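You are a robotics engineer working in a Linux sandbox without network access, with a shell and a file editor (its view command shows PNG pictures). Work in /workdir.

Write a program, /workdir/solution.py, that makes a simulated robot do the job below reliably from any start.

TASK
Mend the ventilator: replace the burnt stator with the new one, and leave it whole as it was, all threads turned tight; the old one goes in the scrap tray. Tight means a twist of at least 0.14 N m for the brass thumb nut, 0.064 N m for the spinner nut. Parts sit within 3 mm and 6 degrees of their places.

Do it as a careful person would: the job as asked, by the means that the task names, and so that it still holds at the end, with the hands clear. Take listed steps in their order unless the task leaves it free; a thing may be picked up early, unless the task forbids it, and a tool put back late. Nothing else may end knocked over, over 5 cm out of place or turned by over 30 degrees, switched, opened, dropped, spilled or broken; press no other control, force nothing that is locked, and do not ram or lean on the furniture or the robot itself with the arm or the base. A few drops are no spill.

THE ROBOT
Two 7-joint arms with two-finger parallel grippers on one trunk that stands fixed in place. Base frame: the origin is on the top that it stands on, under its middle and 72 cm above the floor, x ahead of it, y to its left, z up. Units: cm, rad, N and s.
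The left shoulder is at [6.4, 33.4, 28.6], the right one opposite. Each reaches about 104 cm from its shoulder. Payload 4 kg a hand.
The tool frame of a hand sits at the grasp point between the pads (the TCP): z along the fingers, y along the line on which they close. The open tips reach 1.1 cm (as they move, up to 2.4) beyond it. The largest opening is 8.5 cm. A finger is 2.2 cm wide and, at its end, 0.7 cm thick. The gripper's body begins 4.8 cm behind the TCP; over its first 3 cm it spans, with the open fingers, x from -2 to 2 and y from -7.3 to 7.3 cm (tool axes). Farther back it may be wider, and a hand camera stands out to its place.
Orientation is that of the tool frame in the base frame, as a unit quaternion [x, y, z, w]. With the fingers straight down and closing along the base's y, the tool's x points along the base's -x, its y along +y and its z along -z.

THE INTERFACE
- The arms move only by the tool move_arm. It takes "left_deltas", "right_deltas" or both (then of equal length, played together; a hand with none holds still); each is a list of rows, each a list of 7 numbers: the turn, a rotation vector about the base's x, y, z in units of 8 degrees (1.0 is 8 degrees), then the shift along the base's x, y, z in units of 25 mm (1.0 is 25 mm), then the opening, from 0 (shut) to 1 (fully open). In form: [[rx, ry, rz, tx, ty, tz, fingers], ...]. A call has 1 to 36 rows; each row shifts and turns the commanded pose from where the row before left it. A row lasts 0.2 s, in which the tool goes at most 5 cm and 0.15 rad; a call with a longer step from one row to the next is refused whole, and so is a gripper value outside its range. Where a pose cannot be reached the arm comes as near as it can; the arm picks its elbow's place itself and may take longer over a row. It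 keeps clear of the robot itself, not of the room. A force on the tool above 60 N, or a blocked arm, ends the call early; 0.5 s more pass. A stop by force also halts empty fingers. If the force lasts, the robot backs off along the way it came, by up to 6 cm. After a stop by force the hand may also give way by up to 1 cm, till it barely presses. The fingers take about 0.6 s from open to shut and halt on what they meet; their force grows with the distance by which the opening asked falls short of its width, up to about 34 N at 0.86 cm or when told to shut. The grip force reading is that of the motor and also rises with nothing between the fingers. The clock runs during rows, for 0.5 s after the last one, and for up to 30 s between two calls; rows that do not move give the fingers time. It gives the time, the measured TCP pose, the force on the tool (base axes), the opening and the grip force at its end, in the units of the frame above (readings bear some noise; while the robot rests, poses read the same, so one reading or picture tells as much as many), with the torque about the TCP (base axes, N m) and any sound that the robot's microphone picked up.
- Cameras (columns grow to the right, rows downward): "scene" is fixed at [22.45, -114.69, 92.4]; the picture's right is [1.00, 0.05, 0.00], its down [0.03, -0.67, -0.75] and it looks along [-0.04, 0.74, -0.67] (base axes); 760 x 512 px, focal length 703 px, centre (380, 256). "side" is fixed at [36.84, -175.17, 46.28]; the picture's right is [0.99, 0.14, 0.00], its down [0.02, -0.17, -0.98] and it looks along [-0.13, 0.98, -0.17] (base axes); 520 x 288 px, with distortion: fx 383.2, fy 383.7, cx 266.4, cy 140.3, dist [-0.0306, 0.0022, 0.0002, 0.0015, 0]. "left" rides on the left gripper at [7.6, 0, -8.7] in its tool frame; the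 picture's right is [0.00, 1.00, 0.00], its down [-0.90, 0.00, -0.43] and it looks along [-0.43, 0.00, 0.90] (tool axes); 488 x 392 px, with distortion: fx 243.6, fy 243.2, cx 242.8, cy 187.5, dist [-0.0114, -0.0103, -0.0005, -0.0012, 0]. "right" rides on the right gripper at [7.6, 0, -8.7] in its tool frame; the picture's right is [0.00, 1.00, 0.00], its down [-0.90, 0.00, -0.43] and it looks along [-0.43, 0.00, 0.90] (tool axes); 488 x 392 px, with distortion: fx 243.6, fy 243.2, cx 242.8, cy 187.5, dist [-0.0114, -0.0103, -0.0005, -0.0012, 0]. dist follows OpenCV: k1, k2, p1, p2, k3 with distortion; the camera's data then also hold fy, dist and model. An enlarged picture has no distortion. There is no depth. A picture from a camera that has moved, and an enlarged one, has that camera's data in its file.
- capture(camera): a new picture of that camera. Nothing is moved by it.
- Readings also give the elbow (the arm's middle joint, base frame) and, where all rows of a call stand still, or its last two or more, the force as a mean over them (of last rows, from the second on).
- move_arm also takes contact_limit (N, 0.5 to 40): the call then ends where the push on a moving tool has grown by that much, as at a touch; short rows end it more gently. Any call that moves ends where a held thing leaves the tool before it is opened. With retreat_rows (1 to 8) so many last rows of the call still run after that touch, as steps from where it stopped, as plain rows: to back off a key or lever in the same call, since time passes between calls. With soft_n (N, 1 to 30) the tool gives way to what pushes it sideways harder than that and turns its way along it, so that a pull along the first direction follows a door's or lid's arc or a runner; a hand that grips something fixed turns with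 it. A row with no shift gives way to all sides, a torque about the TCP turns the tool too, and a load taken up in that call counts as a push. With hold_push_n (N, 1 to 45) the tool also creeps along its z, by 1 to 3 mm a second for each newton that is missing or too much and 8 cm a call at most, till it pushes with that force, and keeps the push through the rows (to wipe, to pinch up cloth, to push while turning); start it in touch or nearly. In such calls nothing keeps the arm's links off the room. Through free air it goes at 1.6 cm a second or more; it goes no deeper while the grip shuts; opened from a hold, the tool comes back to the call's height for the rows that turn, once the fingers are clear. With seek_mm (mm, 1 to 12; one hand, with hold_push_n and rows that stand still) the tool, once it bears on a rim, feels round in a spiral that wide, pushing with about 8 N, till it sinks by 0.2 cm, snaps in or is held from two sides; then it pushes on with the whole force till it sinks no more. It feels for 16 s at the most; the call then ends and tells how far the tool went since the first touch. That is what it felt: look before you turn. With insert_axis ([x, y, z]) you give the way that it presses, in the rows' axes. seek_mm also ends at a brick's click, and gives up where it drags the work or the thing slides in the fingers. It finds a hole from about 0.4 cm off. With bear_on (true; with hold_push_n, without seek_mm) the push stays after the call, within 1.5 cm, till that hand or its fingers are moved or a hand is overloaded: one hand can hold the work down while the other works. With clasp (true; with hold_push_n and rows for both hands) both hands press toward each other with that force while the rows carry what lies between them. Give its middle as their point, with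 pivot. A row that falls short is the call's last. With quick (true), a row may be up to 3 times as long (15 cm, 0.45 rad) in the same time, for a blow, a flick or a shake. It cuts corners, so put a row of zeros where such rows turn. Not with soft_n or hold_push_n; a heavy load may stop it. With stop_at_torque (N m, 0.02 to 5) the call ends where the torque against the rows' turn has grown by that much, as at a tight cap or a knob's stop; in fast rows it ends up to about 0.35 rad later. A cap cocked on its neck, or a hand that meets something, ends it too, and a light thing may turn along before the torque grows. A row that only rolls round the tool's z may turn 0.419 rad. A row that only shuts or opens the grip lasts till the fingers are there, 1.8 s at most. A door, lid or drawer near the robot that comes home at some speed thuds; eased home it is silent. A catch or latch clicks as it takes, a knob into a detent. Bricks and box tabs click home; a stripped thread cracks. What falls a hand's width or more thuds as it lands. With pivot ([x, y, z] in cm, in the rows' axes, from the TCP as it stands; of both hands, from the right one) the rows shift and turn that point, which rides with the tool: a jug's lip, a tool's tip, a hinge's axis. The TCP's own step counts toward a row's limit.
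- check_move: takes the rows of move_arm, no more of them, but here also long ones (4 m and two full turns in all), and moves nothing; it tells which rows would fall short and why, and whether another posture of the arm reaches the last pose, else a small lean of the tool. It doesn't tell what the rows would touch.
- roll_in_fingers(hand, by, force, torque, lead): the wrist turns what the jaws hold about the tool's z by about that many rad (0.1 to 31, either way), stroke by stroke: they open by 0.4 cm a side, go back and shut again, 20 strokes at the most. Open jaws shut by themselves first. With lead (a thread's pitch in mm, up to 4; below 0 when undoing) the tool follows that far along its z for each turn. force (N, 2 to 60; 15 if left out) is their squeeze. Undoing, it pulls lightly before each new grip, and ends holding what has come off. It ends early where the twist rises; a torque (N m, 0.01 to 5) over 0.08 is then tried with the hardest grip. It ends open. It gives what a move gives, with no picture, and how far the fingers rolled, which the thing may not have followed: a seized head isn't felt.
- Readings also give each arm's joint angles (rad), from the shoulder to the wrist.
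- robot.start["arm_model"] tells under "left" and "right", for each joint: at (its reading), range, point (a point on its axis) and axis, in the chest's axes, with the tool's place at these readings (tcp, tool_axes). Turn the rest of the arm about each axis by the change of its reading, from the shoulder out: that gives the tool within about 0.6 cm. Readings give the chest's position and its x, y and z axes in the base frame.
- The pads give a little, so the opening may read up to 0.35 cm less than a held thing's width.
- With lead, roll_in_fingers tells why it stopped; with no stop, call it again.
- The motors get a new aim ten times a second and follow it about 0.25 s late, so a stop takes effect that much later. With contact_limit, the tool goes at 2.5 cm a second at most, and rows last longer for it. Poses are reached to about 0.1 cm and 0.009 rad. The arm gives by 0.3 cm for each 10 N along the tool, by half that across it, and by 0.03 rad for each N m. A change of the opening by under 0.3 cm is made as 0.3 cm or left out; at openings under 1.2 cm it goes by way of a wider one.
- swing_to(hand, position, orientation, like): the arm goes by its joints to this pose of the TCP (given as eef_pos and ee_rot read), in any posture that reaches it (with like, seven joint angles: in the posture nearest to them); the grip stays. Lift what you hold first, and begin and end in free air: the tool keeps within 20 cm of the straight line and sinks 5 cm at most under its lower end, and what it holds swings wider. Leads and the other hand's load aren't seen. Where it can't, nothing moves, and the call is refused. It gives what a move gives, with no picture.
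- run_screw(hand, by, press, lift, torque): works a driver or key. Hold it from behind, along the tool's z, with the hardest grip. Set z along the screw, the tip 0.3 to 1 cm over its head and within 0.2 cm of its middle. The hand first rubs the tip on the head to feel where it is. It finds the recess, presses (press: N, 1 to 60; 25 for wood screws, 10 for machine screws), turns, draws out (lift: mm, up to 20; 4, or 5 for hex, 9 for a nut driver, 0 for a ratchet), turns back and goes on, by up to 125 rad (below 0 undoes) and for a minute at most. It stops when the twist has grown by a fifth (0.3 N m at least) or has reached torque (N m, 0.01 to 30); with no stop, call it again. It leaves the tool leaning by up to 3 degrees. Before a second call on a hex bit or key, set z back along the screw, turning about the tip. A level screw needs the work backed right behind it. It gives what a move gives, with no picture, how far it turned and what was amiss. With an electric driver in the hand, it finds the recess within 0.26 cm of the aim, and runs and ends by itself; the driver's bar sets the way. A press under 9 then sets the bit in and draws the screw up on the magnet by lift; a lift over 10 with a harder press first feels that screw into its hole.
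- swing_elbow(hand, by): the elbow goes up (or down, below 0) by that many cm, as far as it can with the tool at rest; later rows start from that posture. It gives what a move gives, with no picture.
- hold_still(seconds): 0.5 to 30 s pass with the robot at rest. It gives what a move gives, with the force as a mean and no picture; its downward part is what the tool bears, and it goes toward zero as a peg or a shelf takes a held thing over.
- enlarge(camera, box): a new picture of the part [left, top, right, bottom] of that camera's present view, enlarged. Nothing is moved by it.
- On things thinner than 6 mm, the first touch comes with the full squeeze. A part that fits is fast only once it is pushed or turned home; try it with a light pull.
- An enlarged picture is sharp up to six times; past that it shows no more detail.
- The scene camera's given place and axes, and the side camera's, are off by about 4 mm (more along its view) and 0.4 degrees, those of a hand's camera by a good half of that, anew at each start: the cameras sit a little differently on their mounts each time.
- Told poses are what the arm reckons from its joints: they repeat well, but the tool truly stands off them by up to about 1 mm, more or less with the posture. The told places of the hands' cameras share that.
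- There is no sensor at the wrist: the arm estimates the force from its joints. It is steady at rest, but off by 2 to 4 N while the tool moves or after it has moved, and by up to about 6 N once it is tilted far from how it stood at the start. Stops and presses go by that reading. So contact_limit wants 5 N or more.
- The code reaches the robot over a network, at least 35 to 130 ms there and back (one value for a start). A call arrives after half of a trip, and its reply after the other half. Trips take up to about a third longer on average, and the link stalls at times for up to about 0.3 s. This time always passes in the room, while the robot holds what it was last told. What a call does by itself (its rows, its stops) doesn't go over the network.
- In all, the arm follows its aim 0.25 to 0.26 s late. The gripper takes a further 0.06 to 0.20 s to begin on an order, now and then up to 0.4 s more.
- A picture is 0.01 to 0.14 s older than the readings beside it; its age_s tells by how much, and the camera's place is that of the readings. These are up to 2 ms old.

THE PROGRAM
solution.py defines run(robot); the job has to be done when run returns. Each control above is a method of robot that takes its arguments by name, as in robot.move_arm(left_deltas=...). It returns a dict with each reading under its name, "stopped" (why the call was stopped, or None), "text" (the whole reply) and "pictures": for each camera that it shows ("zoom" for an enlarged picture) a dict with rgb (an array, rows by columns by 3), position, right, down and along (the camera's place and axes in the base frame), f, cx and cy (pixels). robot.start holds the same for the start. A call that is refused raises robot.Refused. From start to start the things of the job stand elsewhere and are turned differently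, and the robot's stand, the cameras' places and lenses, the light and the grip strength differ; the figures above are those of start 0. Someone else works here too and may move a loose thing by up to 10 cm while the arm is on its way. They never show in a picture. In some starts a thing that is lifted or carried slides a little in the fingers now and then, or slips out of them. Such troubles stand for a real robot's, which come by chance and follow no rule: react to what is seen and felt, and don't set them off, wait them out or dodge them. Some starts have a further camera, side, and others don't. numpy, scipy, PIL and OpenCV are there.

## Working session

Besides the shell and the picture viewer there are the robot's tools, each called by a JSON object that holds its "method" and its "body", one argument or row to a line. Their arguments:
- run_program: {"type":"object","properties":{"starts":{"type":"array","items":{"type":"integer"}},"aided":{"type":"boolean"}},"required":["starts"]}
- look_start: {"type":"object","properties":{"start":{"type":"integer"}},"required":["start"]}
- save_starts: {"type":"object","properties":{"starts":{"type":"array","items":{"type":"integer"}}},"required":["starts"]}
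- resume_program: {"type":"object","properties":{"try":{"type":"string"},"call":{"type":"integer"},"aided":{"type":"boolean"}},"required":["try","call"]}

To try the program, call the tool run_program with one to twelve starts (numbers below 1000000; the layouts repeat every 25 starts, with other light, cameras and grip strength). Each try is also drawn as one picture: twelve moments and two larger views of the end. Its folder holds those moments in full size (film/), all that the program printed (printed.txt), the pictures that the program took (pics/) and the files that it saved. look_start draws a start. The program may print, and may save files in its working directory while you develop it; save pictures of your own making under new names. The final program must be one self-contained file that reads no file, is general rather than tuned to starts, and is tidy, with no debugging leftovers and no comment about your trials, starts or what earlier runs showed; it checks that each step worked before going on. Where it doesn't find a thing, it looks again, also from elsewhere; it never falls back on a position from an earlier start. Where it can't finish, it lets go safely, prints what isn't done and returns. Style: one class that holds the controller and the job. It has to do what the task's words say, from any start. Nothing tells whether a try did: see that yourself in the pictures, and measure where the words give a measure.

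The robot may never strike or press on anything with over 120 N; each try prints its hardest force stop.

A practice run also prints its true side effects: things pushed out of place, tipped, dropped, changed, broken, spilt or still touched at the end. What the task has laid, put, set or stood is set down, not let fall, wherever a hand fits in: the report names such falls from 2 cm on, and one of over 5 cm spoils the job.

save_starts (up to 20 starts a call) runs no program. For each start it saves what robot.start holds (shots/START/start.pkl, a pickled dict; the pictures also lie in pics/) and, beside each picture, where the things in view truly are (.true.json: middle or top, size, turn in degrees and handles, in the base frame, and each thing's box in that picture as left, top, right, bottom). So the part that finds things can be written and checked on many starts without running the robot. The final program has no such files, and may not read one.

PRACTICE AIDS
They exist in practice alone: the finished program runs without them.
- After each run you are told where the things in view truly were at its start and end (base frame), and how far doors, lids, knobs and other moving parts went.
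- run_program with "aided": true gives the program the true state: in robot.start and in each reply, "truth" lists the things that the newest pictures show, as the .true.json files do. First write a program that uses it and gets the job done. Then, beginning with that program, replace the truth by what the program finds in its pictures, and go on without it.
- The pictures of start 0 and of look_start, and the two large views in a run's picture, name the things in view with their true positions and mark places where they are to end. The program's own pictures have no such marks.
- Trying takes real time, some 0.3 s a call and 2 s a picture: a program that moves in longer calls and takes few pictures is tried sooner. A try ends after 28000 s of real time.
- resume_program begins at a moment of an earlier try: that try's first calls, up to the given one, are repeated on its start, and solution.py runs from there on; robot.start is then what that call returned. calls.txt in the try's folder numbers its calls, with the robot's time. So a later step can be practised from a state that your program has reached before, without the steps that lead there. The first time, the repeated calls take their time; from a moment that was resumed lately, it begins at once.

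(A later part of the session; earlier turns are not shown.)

```bash
cd /workdir && sed -n 480,960p solution.py
```

```text
        """The present and the goal's posture, then some passed lately, between the two, near them and out in the open."""
        arm = self.arm[hand]
        ends = [self.solve(hand, arm.aim[0][None], arm.aim[1][None], self.joints(hand)[None])[0],
                self.postures(hand, goal[0][None], goal[1][None])[0]]
        seeds = np.repeat(np.linspace(*np.vstack(ends), 6), 4, axis=0)
        places, turns = self.chain(hand, seeds)[:2]
        places[:, 2] = max(arm.aim[0][2], goal[0][2]) + 1.2
        tries = [self.solve(hand, places + np.outer([-4, 0, 5, 10] * 6, [1, 0, 0]), turns, seeds)]
        shifts = np.array([(0, 0, 5), (0, 0, 10), (0, 0, 17), (6, 0, 8), (12, 0, 16),
                           (3, 7, 10), (3, -7, 10), (14, 10, 18), (14, -10, 18)])
        hubs = np.array(list(product((28, 42), np.arange(-15, 60, 18) * arm.side, (32,))))
        for (place, turn), q in zip((arm.aim, goal), ends):
            tries += [self.solve(hand, place + shifts, np.tile(turn, (len(shifts), 1, 1)), np.tile(q, (len(shifts), 1))),
                      self.postures(hand, hubs, np.tile(turn, (len(hubs), 1, 1)))]
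        return np.vstack(ends + arm.trail[-5:] + [q[reached & (self.spare(hand, q) > 0.15)] for q, reached in tries])

    def route(self, hand, goal, gap, failed, margin):
        """The legs, as postures, of the shortest clear way to a pose; none where there is no way."""
        nodes = self.waypoints(hand, goal)
        room = self.clearance(hand, nodes, gap)
        usable = (room > 0.5) | (np.arange(len(nodes)) < 2)
        nodes, room = nodes[usable], room[usable]
        places = self.chain(hand, nodes)[0]
        cost = 6.0 + np.linalg.norm(places[:, None] - places, axis=2) + 8 * np.abs(nodes[:, None] - nodes).max(2)
        if self.arm[hand].held:
            # A load is kept low and away from the bench's edge, in case it slips.
            risk = np.maximum(places[:, 2], 8.0) / 8.0 + np.maximum(8.0 - self.within_edges(places), 0) / 3.0
            cost *= risk[:, None] + risk
        for leg in failed:
            cost[np.ix_(*(np.abs(nodes - end).max(1) < 0.35 for end in leg[[0, -1]]))] = 0.0
        legs = {}
        while room[1] > -0.4:
            before = dijkstra(cost, indices=0, return_predecessors=True)[1]
            if before[1] < 0:
                break
            stops = [1]
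            while stops[0]:
                stops.insert(0, before[stops[0]])
            pairs = list(zip(stops, stops[1:]))
            for a, b in (pair for pair in pairs if pair not in legs):
                leg = self.sweep(hand, nodes[a], nodes[b])
                ramp = 0.1 * np.arange(len(leg)) - 0.3
                needed = np.minimum(margin, np.minimum(room[a] + ramp, room[b] + ramp[::-1]))
                if (self.clearance(hand, leg, gap) < needed).any():
                    cost[a, b] = 0.0
                    break
                legs[a, b] = leg
            else:
                return [legs[pair] for pair in pairs]
        return []

    def follow(self, hand, leg, gap, goal=None):
        """Lead the tool along the poses of these postures, in stretches that keep the elbow up."""
        poses = list(zip(*self.chain(hand, leg[1:])[:2]))
        poses = (poses[:-1] + [goal or poses[-1]])[::-1][::1 if self.arm[hand].held else 2][::-1]
        count = min(len(poses), 1 + int(max(np.ptp(leg[:, 0]) / 0.9, len(poses) / 36)))
        for stretch in np.array_split(np.arange(len(poses)), count):
            stretch = [poses[index] for index in stretch]
            if not (self.reaches(hand, stretch) and self.glide(hand, *stretch, gap=gap, stride=4.9)):
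                return False
            self.raise_elbow(hand)
        self.arm[hand].trail.append(leg[[0, -1]])
        return True

    def reaches(self, hand, poses):
        """Ask the robot whether straight moves through these poses are within its reach."""
        steps = [(*pose, self.arm[hand].gap) for pose in poses]
        return "fall short" not in self.robot.check_move(**self.rows(hand, steps))["text"]

    def attainable(self, hand, pose, gap):
        """Set the opening, clear the other arm away and ask the robot whether any posture gives a pose."""
        self.rest(self.other(hand))
        if gap != self.arm[hand].gap:
            self.grip(hand, gap)
        return "no clear posture" not in self.robot.check_move(**self.rows(hand, [(*pose, gap)]))["text"]

    def travel(self, hand, goal, gap=None):
        """Go through free air to a pose, in the posture that suits it."""
        arm, failed = self.arm[hand], []
        gap = arm.gap if gap is None else gap
        self.raise_elbow(hand)
        for attempt in range(7):
            narrow = min(gap, arm.gap)
            width = self.now[hand + "_finger_gap"] if arm.held else narrow
            legs = self.route(hand, goal, width, failed, 1.3) or self.route(hand, goal, width, failed, 0.5)
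            for leg in legs:
                if not self.follow(hand, leg, narrow, goal if leg is legs[-1] else None):
                    failed.append(leg)
                    break
            else:
                if legs:
                    if gap != narrow:
                        self.grip(hand, gap)
                    return
            if (attempt == 3 or not legs) and not self.unwind(hand):
                break
        arm.barred.append(goal)
        raise self.Blocked("the %s arm has no clear way" % hand)

    def unwind(self, hand):
        """Get out of an awkward posture by a swing in the open. Returns whether the posture changed."""
        arm = self.arm[hand]
        if np.abs(self.postures(hand, arm.aim[0][None], arm.aim[1][None])[0] - self.joints(hand)).max() < 0.6:
            return False
        place, turn = arm.aim
        ways = [(np.r_[place[:2], max(place[2], 32.0)], turn), (np.array([max(place[0], 40.0), place[1], 34.0]), turn)]
        return self.reaches(hand, ways) and self.glide(hand, *ways) and self.swing(hand)

    def swing(self, hand):
        """Change to the usual posture for the present pose, which lies in the open. Returns whether it was done."""
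        arm = self.arm[hand]
        like = self.postures(hand, arm.aim[0][None], arm.aim[1][None])[0][0]
        try:
            self.now = self.robot.swing_to(hand=hand, position=arm.aim[0].tolist(), like=like.tolist(),
                                           orientation=Rotation.from_matrix(arm.aim[1]).as_quat().tolist())
        except self.robot.Refused:
            return False
        arm.aim = self.pose(hand)
        self.check_hold(hand)
        return True

    def raise_elbow(self, hand):
        """Bring the elbow back up when it has wandered sideways."""
        if abs(np.sin(self.joints(hand)[1:3]).prod()) > 0.14:
            self.now = self.robot.swing_elbow(hand=hand, by=25.0)
            self.check_hold(hand)

    def rest(self, hand):
        """Take an empty hand out to its side, clear of the bench and of the other arm."""
        arm = self.arm[hand]
        if np.linalg.norm(arm.aim[0] - arm.home[0]) > 1.0:
            self.travel(hand, arm.home, self.FULL_GAP)
            if np.abs(self.spheres(hand) - arm.resting).max() > 1.5:
                self.swing(hand)

    # ------------------------------------------------------------------ pictures

    def view(self, picture, hand=None, mount=None):
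        """A picture with its camera, corrected for how a hand's camera sits on its mount."""
        axes = Rotation.from_matrix(np.stack([picture["right"], picture["down"], picture["along"]], 1)).as_matrix()
        if mount is None:
            mount = self.arm[hand].mount if hand else np.zeros(6)
        return SimpleNamespace(
            picture=picture, hand=hand, rgb=picture["rgb"], eye=picture["position"] + axes @ mount[:3],
            axes=axes @ Rotation.from_rotvec(mount[3:], degrees=True).as_matrix(),
            f=np.array([picture["f"], picture.get("fy", picture["f"])]),
            centre=np.array([picture["cx"], picture["cy"]]) - 0.5, dist=picture.get("dist"), slopes={})

    @staticmethod
    def distort(view, flat):
        if view.dist is None:
            return flat
        k1, k2, p1, p2, k3 = view.dist
        x, y = np.moveaxis(np.clip(flat, -1.5, 1.5), -1, 0)
        r2 = x * x + y * y
        scale = 1 + r2 * (k1 + r2 * (k2 + r2 * k3))
        return np.stack([x * scale + 2 * p1 * x * y + p2 * (r2 + 2 * x * x),
                         y * scale + 2 * p2 * x * y + p1 * (r2 + 2 * y * y)], -1)

    @classmethod
    def project(cls, view, points):
        local = (np.asarray(points, float) - view.eye) @ view.axes
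        return view.centre + view.f * cls.distort(view, local[..., :2] / np.maximum(local[..., 2:], 1e-3))

    @classmethod
    def land(cls, view, pixels, height):
        """Where the rays through these pixels meet the level plane at a height."""
        flat = seen = (pixels - view.centre) / view.f
        for _ in range(5):
            flat = flat + seen - cls.distort(view, flat)
        rays = np.concatenate([flat, np.ones_like(flat[..., :1])], -1) @ view.axes.T
        return view.eye + rays * (height - view.eye[2]) / rays[..., 2:]

    @staticmethod
    def sample(image, pixels):
        """Values of an image at a two-dimensional array of pixels; zero outside it."""
        pixels = np.clip(pixels, -9, 9999).astype(np.float32)
        return cv2.remap(image, pixels[..., 0], pixels[..., 1], cv2.INTER_LINEAR)

    @staticmethod
    def grid(low, high, step, height=0.0):
        x, y = np.meshgrid(*(np.arange(a, b, step) for a, b in zip(low[:2], high[:2])), indexing="ij")
        return np.stack([x, y, np.full_like(x, height, dtype=float)], -1)

    def pause(self, hand):
        """Let the arm come to rest."""
        self.now = self.robot.hold_still(seconds=0.5)
        self.check_hold(hand)

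    def snap(self, hand):
        self.pause(hand)
        return self.view(self.robot.capture(camera=hand)["pictures"][hand], hand)

    def zoom(self, hand, middle, radius):
        """An enlarged picture of what lies within a radius of a point."""
        self.pause(hand)
        start = self.robot.start
        lens = self.view(start["pictures"][hand], hand)
        then = np.array(start[hand + "_eef_pos"]), Rotation.from_quat(start[hand + "_ee_rot"]).as_matrix()
        point = self.compose(then, self.compose(self.invert(self.pose(hand)), (middle, np.eye(3))))[0]
        size = np.array(lens.rgb.shape[1::-1])
        half = size * np.clip(radius * lens.f[0] / np.linalg.norm(point - lens.eye) / size[1], 1 / 12, 1 / 2)
        pixel = np.clip(self.project(lens, point), half, size - half)
        box = np.r_[pixel - half, pixel + half].round().astype(int).tolist()
        return self.view(self.robot.enlarge(camera=hand, box=box)["pictures"]["zoom"], hand)

    @staticmethod
    def tints(view):
        """Per pixel: log ratios red over green and green over blue, and log brightness."""
        light = np.log(cv2.GaussianBlur(view.rgb.astype(np.float32), (0, 0), 1.0) + 8)
        return light[..., 0] - light[..., 1], light[..., 1] - light[..., 2], light.mean(2)

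    def bench_mask(self, view):
        """The pixels that show the bare, yellow bench."""
        red, yellow, _ = self.tints(view)
        likely = (yellow > 0.38) & (red > -0.02) & (red < 0.32)
        if likely.mean() < 0.02:
            return np.zeros(red.shape, np.float32)
        near = (np.abs(red - np.median(red[likely])) < 0.065) & (np.abs(yellow - np.median(yellow[likely])) < 0.17)
        return ndimage.binary_opening(ndimage.binary_closing(near, iterations=2), iterations=2).astype(np.float32)

    def calibrate(self, hand, views):
        """Find the camera's true seat on the hand: all its pictures must agree on the bench's grain."""
        step = 0.14
        ground = self.grid(self.BENCH_LOW, self.BENCH_HIGH, step)
        plans, matches = [], []
        for view in views:
            pixels, light = self.project(view, ground), self.tints(view)[2]
            bare = self.sample(self.bench_mask(view), pixels) > 0.99
            flat = self.sample(light, pixels)
            grain = np.clip(128 + 600 * (flat - cv2.GaussianBlur(flat, (0, 0), 5)), 0, 255).astype(np.uint8)
            close = np.linalg.norm(ground - view.eye, axis=2) < 1.5 * view.eye[2]
            plans.append((view, grain, ndimage.binary_erosion(bare & close, iterations=12)))
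        for (one, grain, bare), (two, other_grain, other_bare) in combinations(plans, 2):
            marks = cv2.goodFeaturesToTrack(grain, 120, 0.03, 10, mask=(bare & other_bare).astype(np.uint8), blockSize=9)
            if marks is None:
                continue
            moved, _, _ = cv2.calcOpticalFlowPyrLK(grain, other_grain, marks, None, winSize=(19, 19), maxLevel=1)
            back, _, _ = cv2.calcOpticalFlowPyrLK(other_grain, grain, moved, None, winSize=(19, 19), maxLevel=1)
            good = np.linalg.norm(back - marks, axis=2)[:, 0] < 0.4
            spots = [ground[0, 0] + np.c_[found[good, 0, ::-1] * step, np.zeros(good.sum())] for found in (marks, moved)]
            matches.append([(view.picture, self.project(view, spot)) for view, spot in zip((one, two), spots)])

        def misfit(mount):
            ends = [[self.land(self.view(picture, mount=mount), pixels, 0.0) for picture, pixels in pair] for pair in matches]
            return np.concatenate([((a - b)[:, :2] / 0.05).ravel() for a, b in ends] + [mount / 0.3])

        mount = self.arm[hand].mount
        for scale in (6.0, 1.0):
            mount = least_squares(misfit, mount, loss="cauchy", f_scale=scale).x
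        self.arm[hand].mount = mount
        return int((np.abs(misfit(mount)[:-6]) < 2).sum() / 2)

    # ------------------------------------------------------------------ matching shapes to pictures

    @staticmethod
    @cache
    def rim(radius, half_x=0.0, half_y=0.0):
        """Evenly spaced points round a rounded rectangle, and the directions in which it runs there."""
        angles = np.radians(np.arange(2.5, 365, 5.0))
        path = np.exp(1j * angles) * radius + np.sign(np.cos(angles)) * half_x + 1j * np.sign(np.sin(angles)) * half_y
        run = np.r_[0.0, np.cumsum(np.abs(np.diff(path)))]
        at = np.linspace(0, run[-1], int(min(12 + 3 * run[-1], 64)), endpoint=False) + 0.01
        here, ahead = np.interp(at, run, path), np.interp(at + 0.01, run, path)
        return [np.c_[z.real, z.imag, np.zeros(len(z))] for z in (here, (ahead - here) / np.abs(ahead - here))]

    def contours(self, shape, pose, eye):
        """Points on the edges of a shape that an eye can see, with the edges' directions, in the shape's frame."""
        eye, found, solids = pose[1].T @ (eye - pose[0]), [], []
        grazing = 0.22 * np.linalg.norm(eye)  # a face shows its edges only from this far off its plane
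        for x, y, radius, bottom, top, *halves in self.SHAPES[shape]:
            points, ways = self.rim(radius, *halves)
            points = points + [x, y, 0]
            slant = (ways[:, 1] * (eye[0] - points[:, 0]) - ways[:, 0] * (eye[1] - points[:, 1])) / np.linalg.norm(eye)
            facing, knurled = slant > 0, (slant > 0.7) & (shape in self.THREADS and radius > 1.0)
            if bottom is not None and top > bottom:
                solids.append(((x, y), halves or 0.0, radius, bottom, top))
                for level, open_to_eye in ((top, eye[2] > top + grazing), (bottom, eye[2] < bottom - grazing)):
                    found.append(np.hstack([points + level * self.UP, ways])[facing | open_to_eye])
                for corner in points[knurled | (facing != np.roll(facing, 1))]:
                    found += [[*corner[:2], level, *self.UP] for level in np.arange(bottom + 0.2, top, 0.25)]
            elif (eye[2] - top) * (-1 if bottom is None else 1) > grazing:
                found.append(np.hstack([points + top * self.UP, ways]))
        if shape == "spinner":
            middle, radius = self.DOME[0] * self.UP, self.DOME[1]
            found[0] = found[0][((found[0][:, :3] - middle) * (eye - found[0][:, :3])).sum(1) > 0]
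            toward = Rotation.align_vectors(eye - middle, self.UP)[0].as_matrix()
            points, ways = self.rim(radius)
            points = middle + (points + self.UP * radius ** 2 / np.linalg.norm(eye - middle)) @ toward.T
            found.append(np.hstack([points, ways @ toward.T])[points[:, 2] > solids[0][-1]])
        found = np.vstack(found)
        rays = found[:, None, :3] + np.arange(0.2, 3.0, 0.3)[:, None] * eye / np.linalg.norm(eye)
        hidden = np.zeros(len(found), bool)
        for centre, halves, radius, bottom, top in solids if len(solids) > 1 else ():
            inside = np.linalg.norm(np.maximum(np.abs(rays[..., :2] - centre) - halves, 0), axis=2) < radius - 0.1
            hidden |= (inside & (rays[..., 2] > bottom + 0.05) & (rays[..., 2] < top - 0.05)).any(1)
        return found[~hidden].reshape(-1, 2, 3).transpose(1, 0, 2)

    @staticmethod
    def slopes(view, blur):
        """Per pixel: the products xx, xy and yy of the colour gradient, scaled so that clear edges peak near one."""
        if blur not in view.slopes:
            light = cv2.GaussianBlur(np.sqrt(view.rgb.astype(np.float32)), (0, 0), blur)
            light += 1.5 * (light - light.mean(2, keepdims=True))
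            x, y = cv2.Sobel(light, -1, 1, 0), cv2.Sobel(light, -1, 0, 1)
            products = np.stack([(x * x).sum(2), (x * y).sum(2), (y * y).sum(2)], -1)
            steep = np.sqrt(products[..., 0] + products[..., 2])
            peak = cv2.dilate(steep, np.ones((1 + 2 * int(1.5 * blur + 1),) * 2, np.uint8))
            view.slopes[blur] = products / (peak + 1.5 * np.median(steep) + 0.01)[..., None] ** 2
        return view.slopes[blur]

    def agreement(self, view, contours, places, turn, blur):
        """For each place: how well these contours lie on the picture's edges, blurred by so many cm; from 0 to 1."""
        blur *= view.f[0] / np.linalg.norm(view.eye - places.mean(0))
        slopes = self.slopes(view, 1.15 ** max(0, round(np.log(blur) / np.log(1.15))))
        points = places[:, None] + contours[0] @ turn.T
        pixels, middle = self.project(view, points), points[len(points) // 2]
        x, y = (self.project(view, middle + 0.02 * contours[1] @ turn.T) - pixels[len(points) // 2]).T
        xx, xy, yy = np.moveaxis(self.sample(slopes, pixels), -1, 0)
        along = np.maximum(xx * x * x + 2 * xy * x * y + yy * y * y, 0) / (x * x + y * y + 1e-12)
        return np.maximum(np.sqrt(np.maximum(xx + yy - along, 0)) - np.sqrt(along), 0).mean(1)

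    def extent(self, shape):
        """A shape's greatest radius, and the point on its axis about which it is turned while it is fitted."""
        radius = max(edge[2] + np.hypot(*edge[:2]) + max(edge[5:], default=0) for edge in self.SHAPES[shape])
        return radius, self.UP * (self.PARTS[shape].height / 2 if shape in self.PARTS else 0.0)

    def scan(self, views, shape, middle, turns, shifts, blur):
        """For each rotation of a shape the pose with the best of these shifts of its middle; the best first."""
        tries, pivot = [], self.extent(shape)[1]
        for turn in turns:
            place = middle - turn @ pivot
            contours = [self.contours(shape, (place, turn), view.eye) for view in views]
            scores = np.mean([self.agreement(view, edges, place + shifts, turn, blur) for view, edges in zip(views, contours)], axis=0)
            tries.append((self.merit(scores.max(), contours), (place + shifts[scores.argmax()], turn)))
        return [pose for _, pose in sorted(tries, key=lambda item: -item[0])]

    @staticmethod
    def merit(agreement, contours):
        """Of two poses that agree equally well, the one that explains more edges is the likelier."""
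        return (agreement - 0.15) * np.sqrt(sum(edges.shape[1] for edges in contours))

    def polish(self, views, shape, pose, moves, blurs):
        """The best pose nearby and its agreement; moves: the steps, as shift and rotation vector, that it may take."""
        def moved(change):
            turn = Rotation.from_rotvec(change @ moves[:, 3:]).as_matrix() @ pose[1]
            return pose[0] + change @ moves[:, :3] + (pose[1] - turn) @ pivot, turn

        def misfit(change):
            place, turn = moved(change)
            return -np.mean([self.agreement(view, edges, place[None], turn, blur) for view, edges in zip(views, contours)])

        pivot = self.extent(shape)[1]
        options = dict(xatol=0.02, fatol=1e-3, initial_simplex=0.6 * np.eye(len(moves) + 1, len(moves), -1))
        for blur in blurs:
            contours = [self.contours(shape, pose, view.eye) for view in views]
            result = minimize(misfit, np.zeros(len(moves)), method="Nelder-Mead", options=options)
            pose = moved(result.x)
        return pose, -result.fun

    def fit(self, views, shape, pose, spans, frame=np.eye(3)):
        """The pose near a given one in which a shape fits the pictures best, and how well it does.

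        spans: how far it may lie off along the x, y and z of frame, in yaw and in pitch.
        """
        spans, (radius, pivot) = np.r_[spans, np.zeros(5 - len(spans))], self.extent(shape)
        pixel = min(np.linalg.norm(view.eye - pose[0]) / view.f[0] for view in views)
        step = max(2.5 * pixel, spans[:3].max() / 20)
        steps = step * np.array([1, 1, 3, 1.5 / radius, 3 / radius])
        counts = np.r_[spans[:3], np.radians(spans[3:])] // steps
        ranges = [np.arange(-count, count + 1) * unit for count, unit in zip(counts, steps)]
        turns = [Rotation.from_rotvec(frame @ [0, pitch, yaw]).as_matrix() @ pose[1] for yaw, pitch in product(*ranges[3:])]
        shifts = np.array(list(product(*ranges[:3]))) @ frame.T
        best = self.scan(views, shape, pose[0] + pose[1] @ pivot, turns, shifts, 0.7 * step)[0]
        moves = np.kron(np.eye(2), frame.T)[[0, 1, 2, 5, 4]] * steps[:, None]
        return self.polish(views, shape, best, moves[spans > 0], (0.7 * step, 1.3 * pixel))

    def fit_freely(self, views, kind, middle):
        """The pose of a part that lies anyhow with its middle near a point, and how well it fits the pictures."""
        part, radius = self.PARTS[kind], self.extent(kind)[0]
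        step, turns, period = 0.17 * radius, [], part.period if kind in ("stator", "shell") else 0
        rolls = {"stator": range(0, 90, 15), "shell": range(0, 180, 45)}.get(kind, [0])
        for tilt in np.arange(0, part.tilts + 1, 15.0):
            sides = np.linspace(0, 360, max(1, round(24 * np.sin(np.radians(tilt)))), endpoint=False)
            turns += [Rotation.from_euler("ZYZ", (side, tilt, roll), degrees=True).as_matrix() for side, roll in product(sides, rolls)]
        reach = range(-15, 16) if kind == "impeller" else range(-4, 5)
        rises = np.arange((part.height / 2 - middle[2]) / step, 13.0, 2.5)
        shifts = np.array(list(product(reach, reach, rises[rises > -13.0]))) * step
        fits, pixel = [], np.linalg.norm(views[0].eye - middle) / views[0].f[0]
        standing = self.fit(views, kind, (middle * [1, 1, 0], np.eye(3)), (max(reach) * step, max(reach) * step, 0, period / 2))
        if part.radius > 2.0 and standing[1] > 0.55:
            return standing
        for pose in self.scan(views, kind, middle, turns, shifts, 0.6 * step):
            if all(pose[1][:, 2] @ other[1][:, 2] < 0.9 for other, _ in fits):
                moves = np.kron(np.diag([step, step / radius]), pose[1].T)[:6 if period else 5]
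                pose = self.polish(views, kind, pose, moves, [0.6 * step])[0]
                rolled = pose[1] @ self.spin(np.arange(0, period + 1, 5.0))
                pose = self.scan(views, kind, self.middle(kind, pose), rolled, np.zeros((1, 3)), 0.2 * step)[0]
                fits.append(self.polish(views, kind, pose, moves, (0.3 * step, 1.3 * pixel)))
                if len(fits) == (8 if part.radius > 2.0 else 24):
                    break
        fits = [standing] + [fit for fit in fits if self.middle(kind, fit[0])[2] > 0.3 * part.height]
        return max(fits, key=lambda fit: self.merit(fit[1], [self.contours(kind, fit[0], view.eye) for view in views]))

    # ------------------------------------------------------------------ recognising things

    def looks(self, name):
        return self.LOOKS.get(name) or self.LOOKS[self.kind(name)]

    def coloured(self, view, name):
        """The pixels that have a thing's colour."""
        looks, (red, yellow, light) = self.looks(name), self.tints(view)
        fits = (np.abs(np.dstack([red, yellow]) - self.arm[view.hand].tint - looks.tint) < looks.leeway).all(2)
        return (fits & (looks.shade * (light - 4.55) >= -0.15)).astype(np.float32)

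    def share(self, view, name, pose):
        """How much of a thing at this pose shows its colour, or a glint."""
        looks = self.looks(name)
        points = [self.heading(angle) * radius + self.UP * looks.level
                  for angle in range(0, 360, 15) for radius in np.linspace(*looks.ring, 5)[1:]]
        shown = np.maximum(self.coloured(view, name), view.rgb[..., :2].min(2) > 245)
        return self.sample(shown, self.project(view, [pose[0] + points @ pose[1].T])).mean()

    def blobs(self, views, name, heights):
        """Places at these heights where the pictures have a thing's colour in its size, with a rating, the best first."""
        looks = self.looks(name)
        step, shown = looks.beyond / 12, [self.coloured(view, name) for view in views]
        radii = np.hypot(*np.mgrid[-16:17, -16:17]) * step
        on, off = (radii >= looks.ring[0]) & (radii <= looks.ring[1]), np.abs(radii / step - 14) < 2
        eye = np.mean([view.eye for view in views], axis=0)
        low, high = np.maximum(self.BENCH_LOW, eye[:2] - 1.4 * eye[2]), np.minimum(self.BENCH_HIGH, eye[:2] + 1.4 * eye[2])
        levels, ratings = [self.grid(low, high, step, height) for height in heights], []
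        for places in levels:
            seen = np.mean([self.sample(mask, self.project(view, places)) for view, mask in zip(views, shown)], axis=0)
            rating = cv2.GaussianBlur(cv2.filter2D(seen.astype(np.float32), -1, on / on.sum() - off / off.sum()), (0, 0), 1.5)
            ratings.append(rating * (np.linalg.norm(places - eye, axis=2) < 1.7 * (eye[2] - places[..., 2])))
        level, rating = np.argmax(ratings, axis=0), np.max(ratings, axis=0)
        peaks = np.argwhere((rating > 0.2) & (rating == ndimage.maximum_filter(rating, 19)))
        return sorted(((rating[i, j], levels[level[i, j]][i, j].tolist()) for i, j in peaks), reverse=True)

    def blade_yaw(self, views, place, near, sector=(0, 360)):
        """The impeller's yaw, as the one of its three likenesses that is nearest to a given yaw."""
        angles = np.arange(*sector, 2.0)
        rings = [[place + radius * self.heading(angle) + 1.2 * self.UP for angle in angles] for radius in (4, 5, 6, 7)]
        teal = sum(self.sample(self.coloured(view, "impeller"), self.project(view, rings)).sum(0) for view in views)
        blade = np.degrees(np.angle(teal @ np.exp(3j * np.radians(angles)))) / 3
        return near + self.wrap(blade - 96.4 - near, 120)

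    def lacing(self, views, pose):
        """The stator's faces are mirror images: above zero if its white lacing fits this pose, below if the reversed one."""
        angles, score = np.arange(0, 360, 1.0), 0.0
        for view, (level, facing) in product(views, ((0.05, -1), (4.3, 1))):
            rings = np.array([[radius * self.heading(angle) + level * self.UP for angle in angles] for radius in (2.6, 2.8, 3.0)])
            if facing * (self.compose(self.invert(pose), (view.eye, np.eye(3)))[0][2] - level) > 0:
                white = self.sample(view.rgb[..., 2].astype(np.float32), self.project(view, pose[0] + rings @ pose[1].T))
                score += (ndimage.white_tophat(white, (1, 9), mode="wrap") ** 2).sum(0) @ np.sin(np.radians(8 * angles))
        return score

    def tray_view(self, view):
        """The picture reduced to tray and bench, so that nothing in front of them adds an edge."""
        red = self.coloured(view, "tray")
        nearest = ndimage.distance_transform_edt(red + self.bench_mask(view) == 0, return_indices=True)[1]
        return self.view(dict(view.picture, rgb=np.dstack([50 + 100 * red[tuple(nearest)]] * 3)), view.hand)

    def tray_as_booked(self, view):
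        """Whether the picture has the tray's colour, and no bench, inside its booked rim, and none of that colour round it."""
        place, turn = self.things["tray"]
        points = self.grid((-10.5, -10.5), (11, 11), 0.5, 2.5)
        pixels, out = self.project(view, place + points @ turn.T), np.abs(points[..., :2]).max(2)
        red, bench = self.sample(self.coloured(view, "tray"), pixels), self.sample(self.bench_mask(view), pixels)
        return red[out < 6.2].mean() > 0.08 and bench[out < 6.2].mean() < 0.015 and red[out > 8.2].mean() < 0.015

    def recognise(self, view, name, pose, reach, twist):
        """The pose of a thing that a close look shows near the given one, or None."""
        kind = self.kind(name)
        spans = (reach, reach, 0, twist if kind in ("stator", "shell", "tray") else 0)
        found, agreement = self.fit([self.tray_view(view) if kind == "tray" else view], kind, pose, spans)
        doubt = 1.0 if self.share(view, name, found) > 0.15 else 1.25 if name in self.built else 1.7
        return found if agreement > doubt * self.looks(name).sure else None

    def inspect(self, hand, name, pose=None):
```

```bash
cd /workdir && sed -n 960,1330p solution.py
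```

```text
    def inspect(self, hand, name, pose=None):
        """Take a close look at a thing where it is booked, or roughly at a pose, and book it. Returns whether it is there."""
        looks, rough = self.looks(name), pose is not None
        pose = pose or self.things[name]
        view = self.zoom(hand, pose[0] + self.UP * (3.0 if name == "impeller" else looks.level), looks.field)
        twist = (90 if name == "shell" else 45) if rough else 10
        found = self.recognise(view, name, pose, min(0.4 * looks.field + 0.2, 3.0), twist)
        if found is None:
            return False
        self.things[name] = found
        self.built.discard(name)
        if name in self.seats and np.linalg.norm(found[0] - self.entry(name)) < 0.9:
            self.built.add(name)
        if name == "impeller" or name == "spinner" and name in self.built:
            place, yaw = self.things["impeller"][0], self.yaw(self.things["impeller"])
            self.things["impeller"] = place, self.spin(self.blade_yaw([self.snap(hand)], place, yaw))
        return True

    def support(self, place):
        """The height of the surface at a place: the base's top, the tray's floor or the bench."""
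        for name, halves, height in (("base", (6.5, 7.5), self.BASE_TOP), ("tray", (6.2, 6.2), self.TRAY_FLOOR)):
            if name in self.things and (np.abs((place - self.things[name][0]) @ self.things[name][1])[:2] < halves).all():
                return height
        return 0.0

    def guesses(self, views, name, heights):
        """The likeliest places of a thing's colour at these heights, leaving out its twin and the arms' feet."""
        taken = [(pose[0], 1.0 + self.part(name).radius / 2) for other, pose in self.things.items()
                 if other != name and self.kind(other) == self.kind(name)] + [(arm.points[0], 4.0) for arm in self.arm.values()]
        places = [np.array(place) for _, place in self.blobs(views, name, heights)]
        return [place for place in places if place[0] < self.front + 1.0
                and all(np.linalg.norm((place - centre)[:2]) > radius for centre, radius in taken)][:3]

    def sight(self, view, name):
        """Look closely at whatever may be a thing upright on the bench in the picture just taken. Returns whether it is found."""
        turn = self.things[name][1] if name in self.things else np.eye(3)
        return any(self.inspect(view.hand, name, (place * [1, 1, 0], turn))
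                   for place in self.guesses([view], name, [self.looks(name).level]))

    def inspect_held(self, hand):
        """See how the part sits in the fingers. Returns whether it is still held as it was taken."""
        held = self.arm[hand].held
        kind, looks, pose = self.kind(held.name), self.looks(held.name), self.compose(self.pose(hand), held.pose)
        view = self.zoom(hand, pose[0] + self.UP * 0.7 * self.part(held.name).height, looks.field - 0.5)
        frame, twist = self.spin(self.hand_yaw(hand)), 4 if kind in ("stator", "shell") else 0
        found, agreement = self.fit([view], kind, pose, (0.9, 0.15, 0.9, twist, 0 if kind in ("spinner", "impeller") else 12), frame)
        if agreement < 0.85 * looks.sure:
            return False
        sunk, tilt = pose[0][2] - found[0][2], np.degrees(Rotation.from_matrix(found[1] @ pose[1].T).as_rotvec() @ frame[:, 1])
        if abs(sunk) < 0.3 and abs(tilt) < 3.0:
            found, tilt = self.fit([view], kind, pose, (0.9, 0.15, 0, twist), frame)[0], 0.0
        held.pose = self.compose(self.invert(self.pose(hand)), found)
        return sunk < 0.6 and abs(tilt) < 4.0

    def inspect_seat(self, hand, name):
        """Measure the studs or the shaft that a part is to go on."""
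        kind, (place, turn) = self.kind(name), self.seats[name]
        shape, height, field = {"stator": ("studs", 7.0, 6.4), "shell": ("studs", 7.0, 6.4), "nut": ("stud", 8.5, 2.2),
                                "spinner": ("impeller", 13.8, 3.0)}.get(kind, ("shaft", 13.0, 2.2))
        view = self.zoom(hand, np.r_[place[:2], height], field)
        pose = np.r_[place[:2], self.part("impeller").seat if shape == "impeller" else 0.0], turn
        found, agreement = self.fit([view], shape, pose, (0.5, 0.5, 0, 4 if shape == "studs" else 0))
        if agreement > 0.3:
            self.seats[name] = np.r_[found[0][:2], place[2]], found[1]

    # ------------------------------------------------------------------ finding things

    def lookouts(self, hand, place, height, count):
        """Reachable poses that look down on a place from different sides, in the order of the wrist's turn."""
        for lean in (0, -25, 25):
            yaws = np.arange(0, 360, 20.0)
            turns = self.tool(yaws, lean)
            places = place - height * turns[:, :, 2]
            usable = np.flatnonzero(self.ease(hand, places, turns, self.FULL_GAP) > -3.0)
            if len(usable) >= 4:
                wrist = self.postures(hand, places[usable], turns[usable])[0][:, 6]
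                order = [usable[index] for index in np.argsort(wrist) if abs(wrist[index]) < 2.3]
                if len(order) >= 4:
                    picks = [order[round(index)] for index in np.linspace(0, len(order) - 1, count)]
                    return list(zip(places[picks], turns[picks]))
        return []

    def vantage(self, place, height, count):
        """The hand that is the better placed to look at a place, and its lookouts."""
        hands = sorted(self.HANDS, key=lambda hand: abs(np.linalg.norm(self.arm[hand].points[0] - place) - 42.0))
        for higher, hand in product((0.0, 7.0, 14.0), hands):
            if poses := self.lookouts(hand, place, height + higher, count):
                break
        return hand, poses

    def tour(self, hand, poses):
        """Go to those of the poses that the hand can get to, and give a picture at each."""
        self.rest(self.other(hand))
        for pose in poses:
            try:
                self.travel(hand, pose, self.FULL_GAP)
            except self.Blocked:
                continue
            yield self.snap(hand)

    def overlooks(self, hand):
        """Poses that together show this hand's half of the bench."""
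        side = self.arm[hand].side
        return [(np.array([x, y * side, 36.0]), self.tool(yaw * side, lean))
                for x, y, yaw, lean in ((28, 55, 75, -20), (34, 42, 20, 0), (26, 16, -25, 0), (22, -8, -50, -15))]

    def chart(self, views):
        """Note the bare bench; whatever else stands on it and is not known becomes an obstacle."""
        bare = np.zeros_like(self.bare)
        for view in views:
            close = np.linalg.norm(self.cells - view.eye, axis=2) < 2.0 * view.eye[2]
            bare |= close & (self.sample(self.bench_mask(view), self.project(view, self.cells)) > 0.99)
        pieces = ndimage.label(ndimage.binary_opening(bare, iterations=2))[0]
        self.bare = pieces == np.argmax(np.bincount(pieces[pieces > 0], minlength=2))
        self.columns = np.zeros((0, 4))
        self.sides = np.percentile(self.cells[self.bare][:, 1], (0.5, 99.5))
        self.front = np.percentile(np.where(self.bare, self.cells[..., 0], -99).max(0), 70)
        known = self.distances(self.cells.reshape(-1, 3)).reshape(self.bare.shape) < 2.0
        bench = ndimage.binary_closing(self.bare | known, iterations=2) | self.bare
        depth = ndimage.distance_transform_edt(~bench) * self.CELL
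        behind = np.maximum.accumulate(self.bare[::-1], axis=0)[::-1]
        solid = (behind & (depth > 0.9) & (depth < 12))[::5, ::5]
        self.columns = np.c_[self.cells[::5, ::5][solid][:, :2], np.full(solid.sum(), 1.8),
                             np.minimum(30.0, 4.0 + 2.5 * depth[::5, ::5][solid])]

    def distances(self, places, skip=()):
        """How far these places lie from the nearest thing that stands on the bench."""
        columns = np.vstack([self.obstacles(skip), np.r_[self.MAST[0, :2], 8.0, 0.0]])
        return np.concatenate([(np.linalg.norm(chunk[:, None, :2] - columns[:, :2], axis=2) - columns[:, 2]).min(1)
                               for chunk in np.array_split(places, 1 + len(places) // 3000)])

    def clearing(self, hand):
        """A place with much bare bench round it, over which the hand can turn freely."""
        share = ndimage.uniform_filter(self.bare.astype(float), 41)[::8, ::8].ravel()
        places, yaws = self.cells[::8, ::8].reshape(-1, 3)[share > 0.45], np.arange(0, 360, 60.0)
        ease = self.ease(hand, np.repeat(places + 14.0 * self.UP, len(yaws), axis=0),
                         self.tool(np.tile(yaws, len(places))), self.FULL_GAP)
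        free = (ease.reshape(len(places), -1) > -2.0).mean(1)
        return places[np.argmax(free + share[share > 0.45] - np.linalg.norm(places - self.things["base"][0], axis=1) / 120)]

    def survey(self):
        """Look the bench over, calibrate the hands' cameras and find the ventilator, the new stator and the tray."""
        for hand in sorted(self.HANDS, key=lambda hand: -abs(self.arm[hand].aim[0][1])):
            self.raise_elbow(hand)
            self.rest(hand)
        views = []

        def gather(hand, poses):
            for view in self.tour(hand, poses):
                views.append(view)
                bench = [np.dstack(self.tints(own)[:2])[self.bench_mask(own) > 0] for own in views if own.hand == hand]
                self.arm[hand].tint = np.median(np.vstack(bench + [self.arm[hand].tint]), axis=0)
                for name in {"tray", "new stator"} - set(self.things):
                    self.sight(view, name)

        for hand in self.HANDS:
            gather(hand, self.overlooks(hand))
        blades = self.part("impeller").seat + self.looks("impeller").level
        fans = [blob for view in views for blob in self.blobs([view], "impeller", [blades])]
        if not fans:
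            raise RuntimeError("the ventilator is nowhere to be seen")
        fan = np.array(max(fans)[1]) * [1, 1, 0]
        self.place_fan((fan, np.eye(3)), 0.0)
        self.helper, self.worker = sorted(self.HANDS, key=lambda hand: np.linalg.norm(self.arm[hand].points[0] - fan))
        first = len(views)
        gather(self.worker, self.lookouts(self.worker, fan, 28.0, 4))
        close = slice(first, len(views))
        self.chart(views)
        for hand in (self.helper, self.worker):
            gather(hand, self.lookouts(hand, self.clearing(hand), 14.0, 3))
            if self.calibrate(hand, [view for view in views if view.hand == hand]) < 40:
                raise RuntimeError("the %s hand's camera shows too little of the bench" % hand)
        views = [self.view(view.picture, view.hand) for view in views]
        base, agreement = self.fit(views[close] or views, "base", (fan, np.eye(3)), (2.5, 2.5, 0, 90))
        if agreement < 0.18:
            raise RuntimeError("the ventilator's base cannot be made out")
        self.place_fan(base, self.blade_yaw(views[close] or views, base[0] + self.UP * self.part("impeller").seat, 0.0))
        for name in {"tray", "new stator"} - set(self.things):
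            self.search(name)
        self.chart(views)

    def look_round(self, name, place):
        """Look for a thing round a place. Returns whether it is found, or None where no hand can look."""
        if name not in self.lost:
            hand, poses = self.vantage(place, 22.0, 3)
            return any(self.sight(view, name) for view in self.tour(hand, poses)) if poses else None
        hand, poses = self.vantage(place, 20.0 + self.part(name).radius, 4)
        if views := list(self.tour(hand, poses)):
            return any(self.examine(name, point) for point in self.guesses(views, name, np.arange(0.8, 17.0, 1.2)))
        return None

    def search(self, name):
        """Look for a thing where it was expected, then farther and farther away."""
        expected = self.things.get(name, self.things["base"])[0] * [1, 1, 0]
        places, covered = self.cells[::16, ::16][self.bare[::16, ::16]], []
        if self.look_round(name, expected):
            return
        for place in places[np.argsort(np.linalg.norm(places - expected, axis=1))]:
            if all(np.linalg.norm(place - other) > 18.0 for other in covered):
                found = self.look_round(name, place)
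                if found:
                    return
                if found is not None:
                    covered.append(place)
        raise RuntimeError("the %s is nowhere to be seen" % name)

    def place_fan(self, base, blades):
        """Book the ventilator's parts as built in, given the pose of its base and the yaw of its blades."""
        self.things.update(base=base, rotor=base)
        for name in ("burnt stator", "new stator", *self.STACK):
            offset = self.STUDS.get(name, np.zeros(3))
            self.seats[name] = self.compose(base, (offset + self.UP * self.part(name).seat, self.spin(self.bearing(offset))))
        self.seats["impeller"], self.blades_at_first = (self.seats["impeller"][0], self.spin(blades)), blades
        self.built, self.fast = {"burnt stator", *self.STACK}, {"spinner", *self.STUDS}
        self.things.update({name: (self.seats[name][0].copy(), self.seats[name][1]) for name in self.built})

    # ------------------------------------------------------------------ choosing grips and places

    def motor(self):
        """The names of all that is on the base now."""
        return {"base", "rotor"} | self.built

    def opening(self, width):
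        return min(self.FULL_GAP, width + 1.4)

    def grip_pose(self, name, place, yaw, lean):
        """The tool pose that grips an upright part at a place; arrays of places and yaws give arrays."""
        part, turn, slant = self.part(name), self.tool(yaw, lean), np.radians(abs(lean))
        beyond = (part.hold - part.floor - 1.1 * np.sin(slant)) / np.cos(slant)
        return place + self.UP * part.hold + turn[..., 2] * (beyond - self.tip(part.width)), turn

    def backed(self, pose):
        """The pose from which the camera shows what lies between the fingers at the given one."""
        return pose[0] + 7.0 * self.UP - 4.0 * pose[1][..., 2], pose[1]

    def headroom(self, name):
        """The height at which a part is clear of the shaft or stud that it goes on."""
        return self.STUD_TOP + 1.8 if self.kind(name) == "nut" else self.CLEAR

    def grip_ease(self, name, hand, lean, places, yaws, at_motor=False):
        """The ease of each grip, with its approach."""
        pose = self.grip_pose(name, np.broadcast_to(places, (len(yaws), 3)), yaws, lean)
        gap, skip = self.opening(self.part(name).width), {name} | (self.motor() if at_motor else set())
        ease = self.ease(hand, *pose, gap, skip)
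        lift = self.headroom(name) - self.part(name).seat if at_motor else 4.5
        for others in (self.backed(pose)[0], pose[0] + lift * self.UP):
            usable = np.isfinite(ease)
            ease[usable] = np.minimum(ease[usable], self.ease(hand, others[usable], pose[1][usable], gap, skip))
        if at_motor:
            twist = yaws - self.yaw(self.seats[name])
            if self.kind(name) == "nut":
                ease[np.abs(self.wrap(twist, 180)) > 16] = -np.inf
            elif name == "shell":
                ease -= np.abs(self.wrap(twist - 45, 180)) / 15
        return ease

    def grips(self, name, hand, lean):
        """The tool yaws with which this hand could take the part where it is, and their ease."""
        yaws = self.yaw(self.things[name]) + np.arange(0, 360, {"stator": 90.0, "shell": 15.0}.get(self.kind(name), 30.0))
        ease = self.grip_ease(name, hand, lean, self.things[name][0], yaws, name in self.built)
        return yaws[np.isfinite(ease)], ease[np.isfinite(ease)]

    def ways(self, name, at_motor=True):
        """Hands and leans for handling a part, the preferred ones first."""
        hands = (self.helper, self.worker) if self.kind(name) == "stator" else (self.worker, self.helper)
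        leans = self.part(name).leans + (() if at_motor else (0, -22, 20, -35, 35))
        return [(hand, lean) for lean in dict.fromkeys(leans) for hand in hands]

    def graspable(self, name):
        """Whether a hand can take an upright part from where it stands on the bench."""
        return any(len(self.grips(name, *way)[0]) for way in self.ways(name, False))

    def spots(self, name):
        """Free places on the bench for a part, the best first."""
        edge = ndimage.distance_transform_edt(ndimage.binary_closing(self.bare, iterations=3)) * self.CELL
        usable = (edge > 1.5) & (self.within_edges(self.cells) > 2.2 + self.part(name).width / 2)
        places = self.cells[::3, ::3][usable[::3, ::3]]
        # Reserved places stay free, and so does the room that a leaning hand needs round a part.
        kept = [(other, self.things[other][0]) for other in {"new stator", *self.lost} & set(self.things) - self.built]
        spare = self.distances(places, {name})
        for other, place in kept + list(self.reserved.items()):
            if other != name:
                radius = max(self.part(other).radius, 7.0 * (other in ("new stator", *self.lost)))
                spare = np.minimum(spare, np.linalg.norm((places - place)[:, :2], axis=1) - radius)
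        spare -= self.part(name).radius
        cost = (0.1 * np.linalg.norm(places - self.things["base"][0], axis=1)
                + 0.7 * np.maximum(4.0 - spare, 0) + 0.35 * np.maximum(11.0 - self.within_edges(places), 0))
        order = np.argsort(cost)
        return places[order][spare[order] > 0.8]

    def landing(self, name, hand, lean, from_yaw, onward=None):
        """The best free place and tool yaw for setting a part down, or None; onward rates them further."""
        spots = self.spots(name)
        for least, chunk in product((-2.5, -5.0), np.array_split(spots, 1 + len(spots) // 12)):
            places, yaws = np.repeat(chunk, 12, axis=0), np.tile(from_yaw + np.arange(-180, 180, 30.0), len(chunk))
            ease = self.grip_ease(name, hand, lean, places, yaws) - np.abs(yaws - from_yaw) / 150
            usable = np.flatnonzero(ease > least)
            if onward and len(usable):
                usable = usable[onward(places[usable], yaws[usable])]
            if len(usable):
                best = usable[np.argmax(ease[usable])]
                return places[best], yaws[best]
        return None

    def plan_parking(self, name, onward=None):
        """A grip, as hand, lean and yaw, and a place with a yaw for moving a part to the bench; None if there is none."""
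        plans = []
        for hand, lean in self.ways(name, name in self.built):
            yaws, ease = self.grips(name, hand, lean)
            if len(yaws) and (landing := self.landing(name, hand, lean, yaws[np.argmax(ease)], onward)):
                plans.append(((hand, lean, yaws[np.argmax(ease)]), landing))
                if self.within_edges(landing[0]) > 6.0:
                    break
        return max(plans, key=lambda plan: self.within_edges(plan[1][0]), default=None)

    def plan_carry(self, name, goal, ways, at_motor):
        """A grip, and the goal with a tool yaw, for carrying a part to a pose; None if there is none."""
        turns = self.yaw(goal) - self.yaw(self.things[name]) + np.arange(0, 360, self.part(name).period)
        for hand, lean in ways:
            yaws, ease = self.grips(name, hand, lean)
            if len(yaws):
                ends = yaws[:, None] + turns
                distinct, index = np.unique(np.round(ends % 360, 3), return_inverse=True)
                ease = (ease[:, None] - np.abs(self.wrap(turns)) / 150
                        + self.grip_ease(name, hand, lean, goal[0], distinct, at_motor)[index.reshape(ends.shape)])
                best = np.unravel_index(np.argmax(ease), ease.shape)
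                if np.isfinite(ease[best]):
                    return (hand, lean, yaws[best[0]]), (goal[0], ends[best])
        return None

    def onward(self, name):
        """A test of places and yaws on the bench: can a grip that suits the motor take the part from there?"""
        turns = np.arange(0, 360, 90.0)
        ways = [way for way in self.ways(name)
                if np.isfinite(self.grip_ease(name, *way, self.seats[name][0], self.yaw(self.seats[name]) + turns, True)).any()]
        return lambda places, yaws: np.any([self.grip_ease(name, *way, places, yaws + turn) > -2.5
                                            for way in ways for turn in turns], axis=0)

    # ------------------------------------------------------------------ handling parts

    def close_in(self, hand, pose, leeway=0.0):
        """Lower the open fingers to a pose, or to a touch within a leeway of it. Returns False after backing out."""
        arm = self.arm[hand]
        start, near = arm.aim, (0.4 * pose[0] + 0.6 * self.backed(pose)[0], pose[1])
        if not self.reaches(hand, [near, pose]):
            arm.barred.append(pose)
        elif self.glide(hand, near) and self.glide(hand, pose, stride=0.5, contact_limit=9):
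            self.settle(hand, pose)
            return True
        elif np.linalg.norm(arm.aim[0] - pose[0]) < leeway:
            self.shift(hand, 0.1 * self.UP)
            return True
        self.glide(hand, start, stride=2.0)
        return False

    def pinch(self, hand, width, leeway=0.25):
        """Close the fingers on something of this width and ease their squeeze. Returns False after backing out."""
        gap = self.grip(hand, max(width - 1.2, 0.0))
        if abs(gap - width + 0.05) < leeway:
            self.grip(hand, gap - self.SQUEEZE)
            return True
        self.grip(hand, self.opening(width))
        self.glide(hand, self.backed(self.arm[hand].aim), stride=2.0)
        return False

    def reach_for(self, name, hand, lean, yaw):
        """Look at a part and put the open fingers round it. Returns False when it has to be planned anew."""
        self.rest(self.other(hand))
        expected = self.things[name]
        self.travel(hand, self.backed(self.grip_pose(name, expected[0], yaw, lean)), self.opening(self.part(name).width))
        if not self.inspect(hand, name):
```

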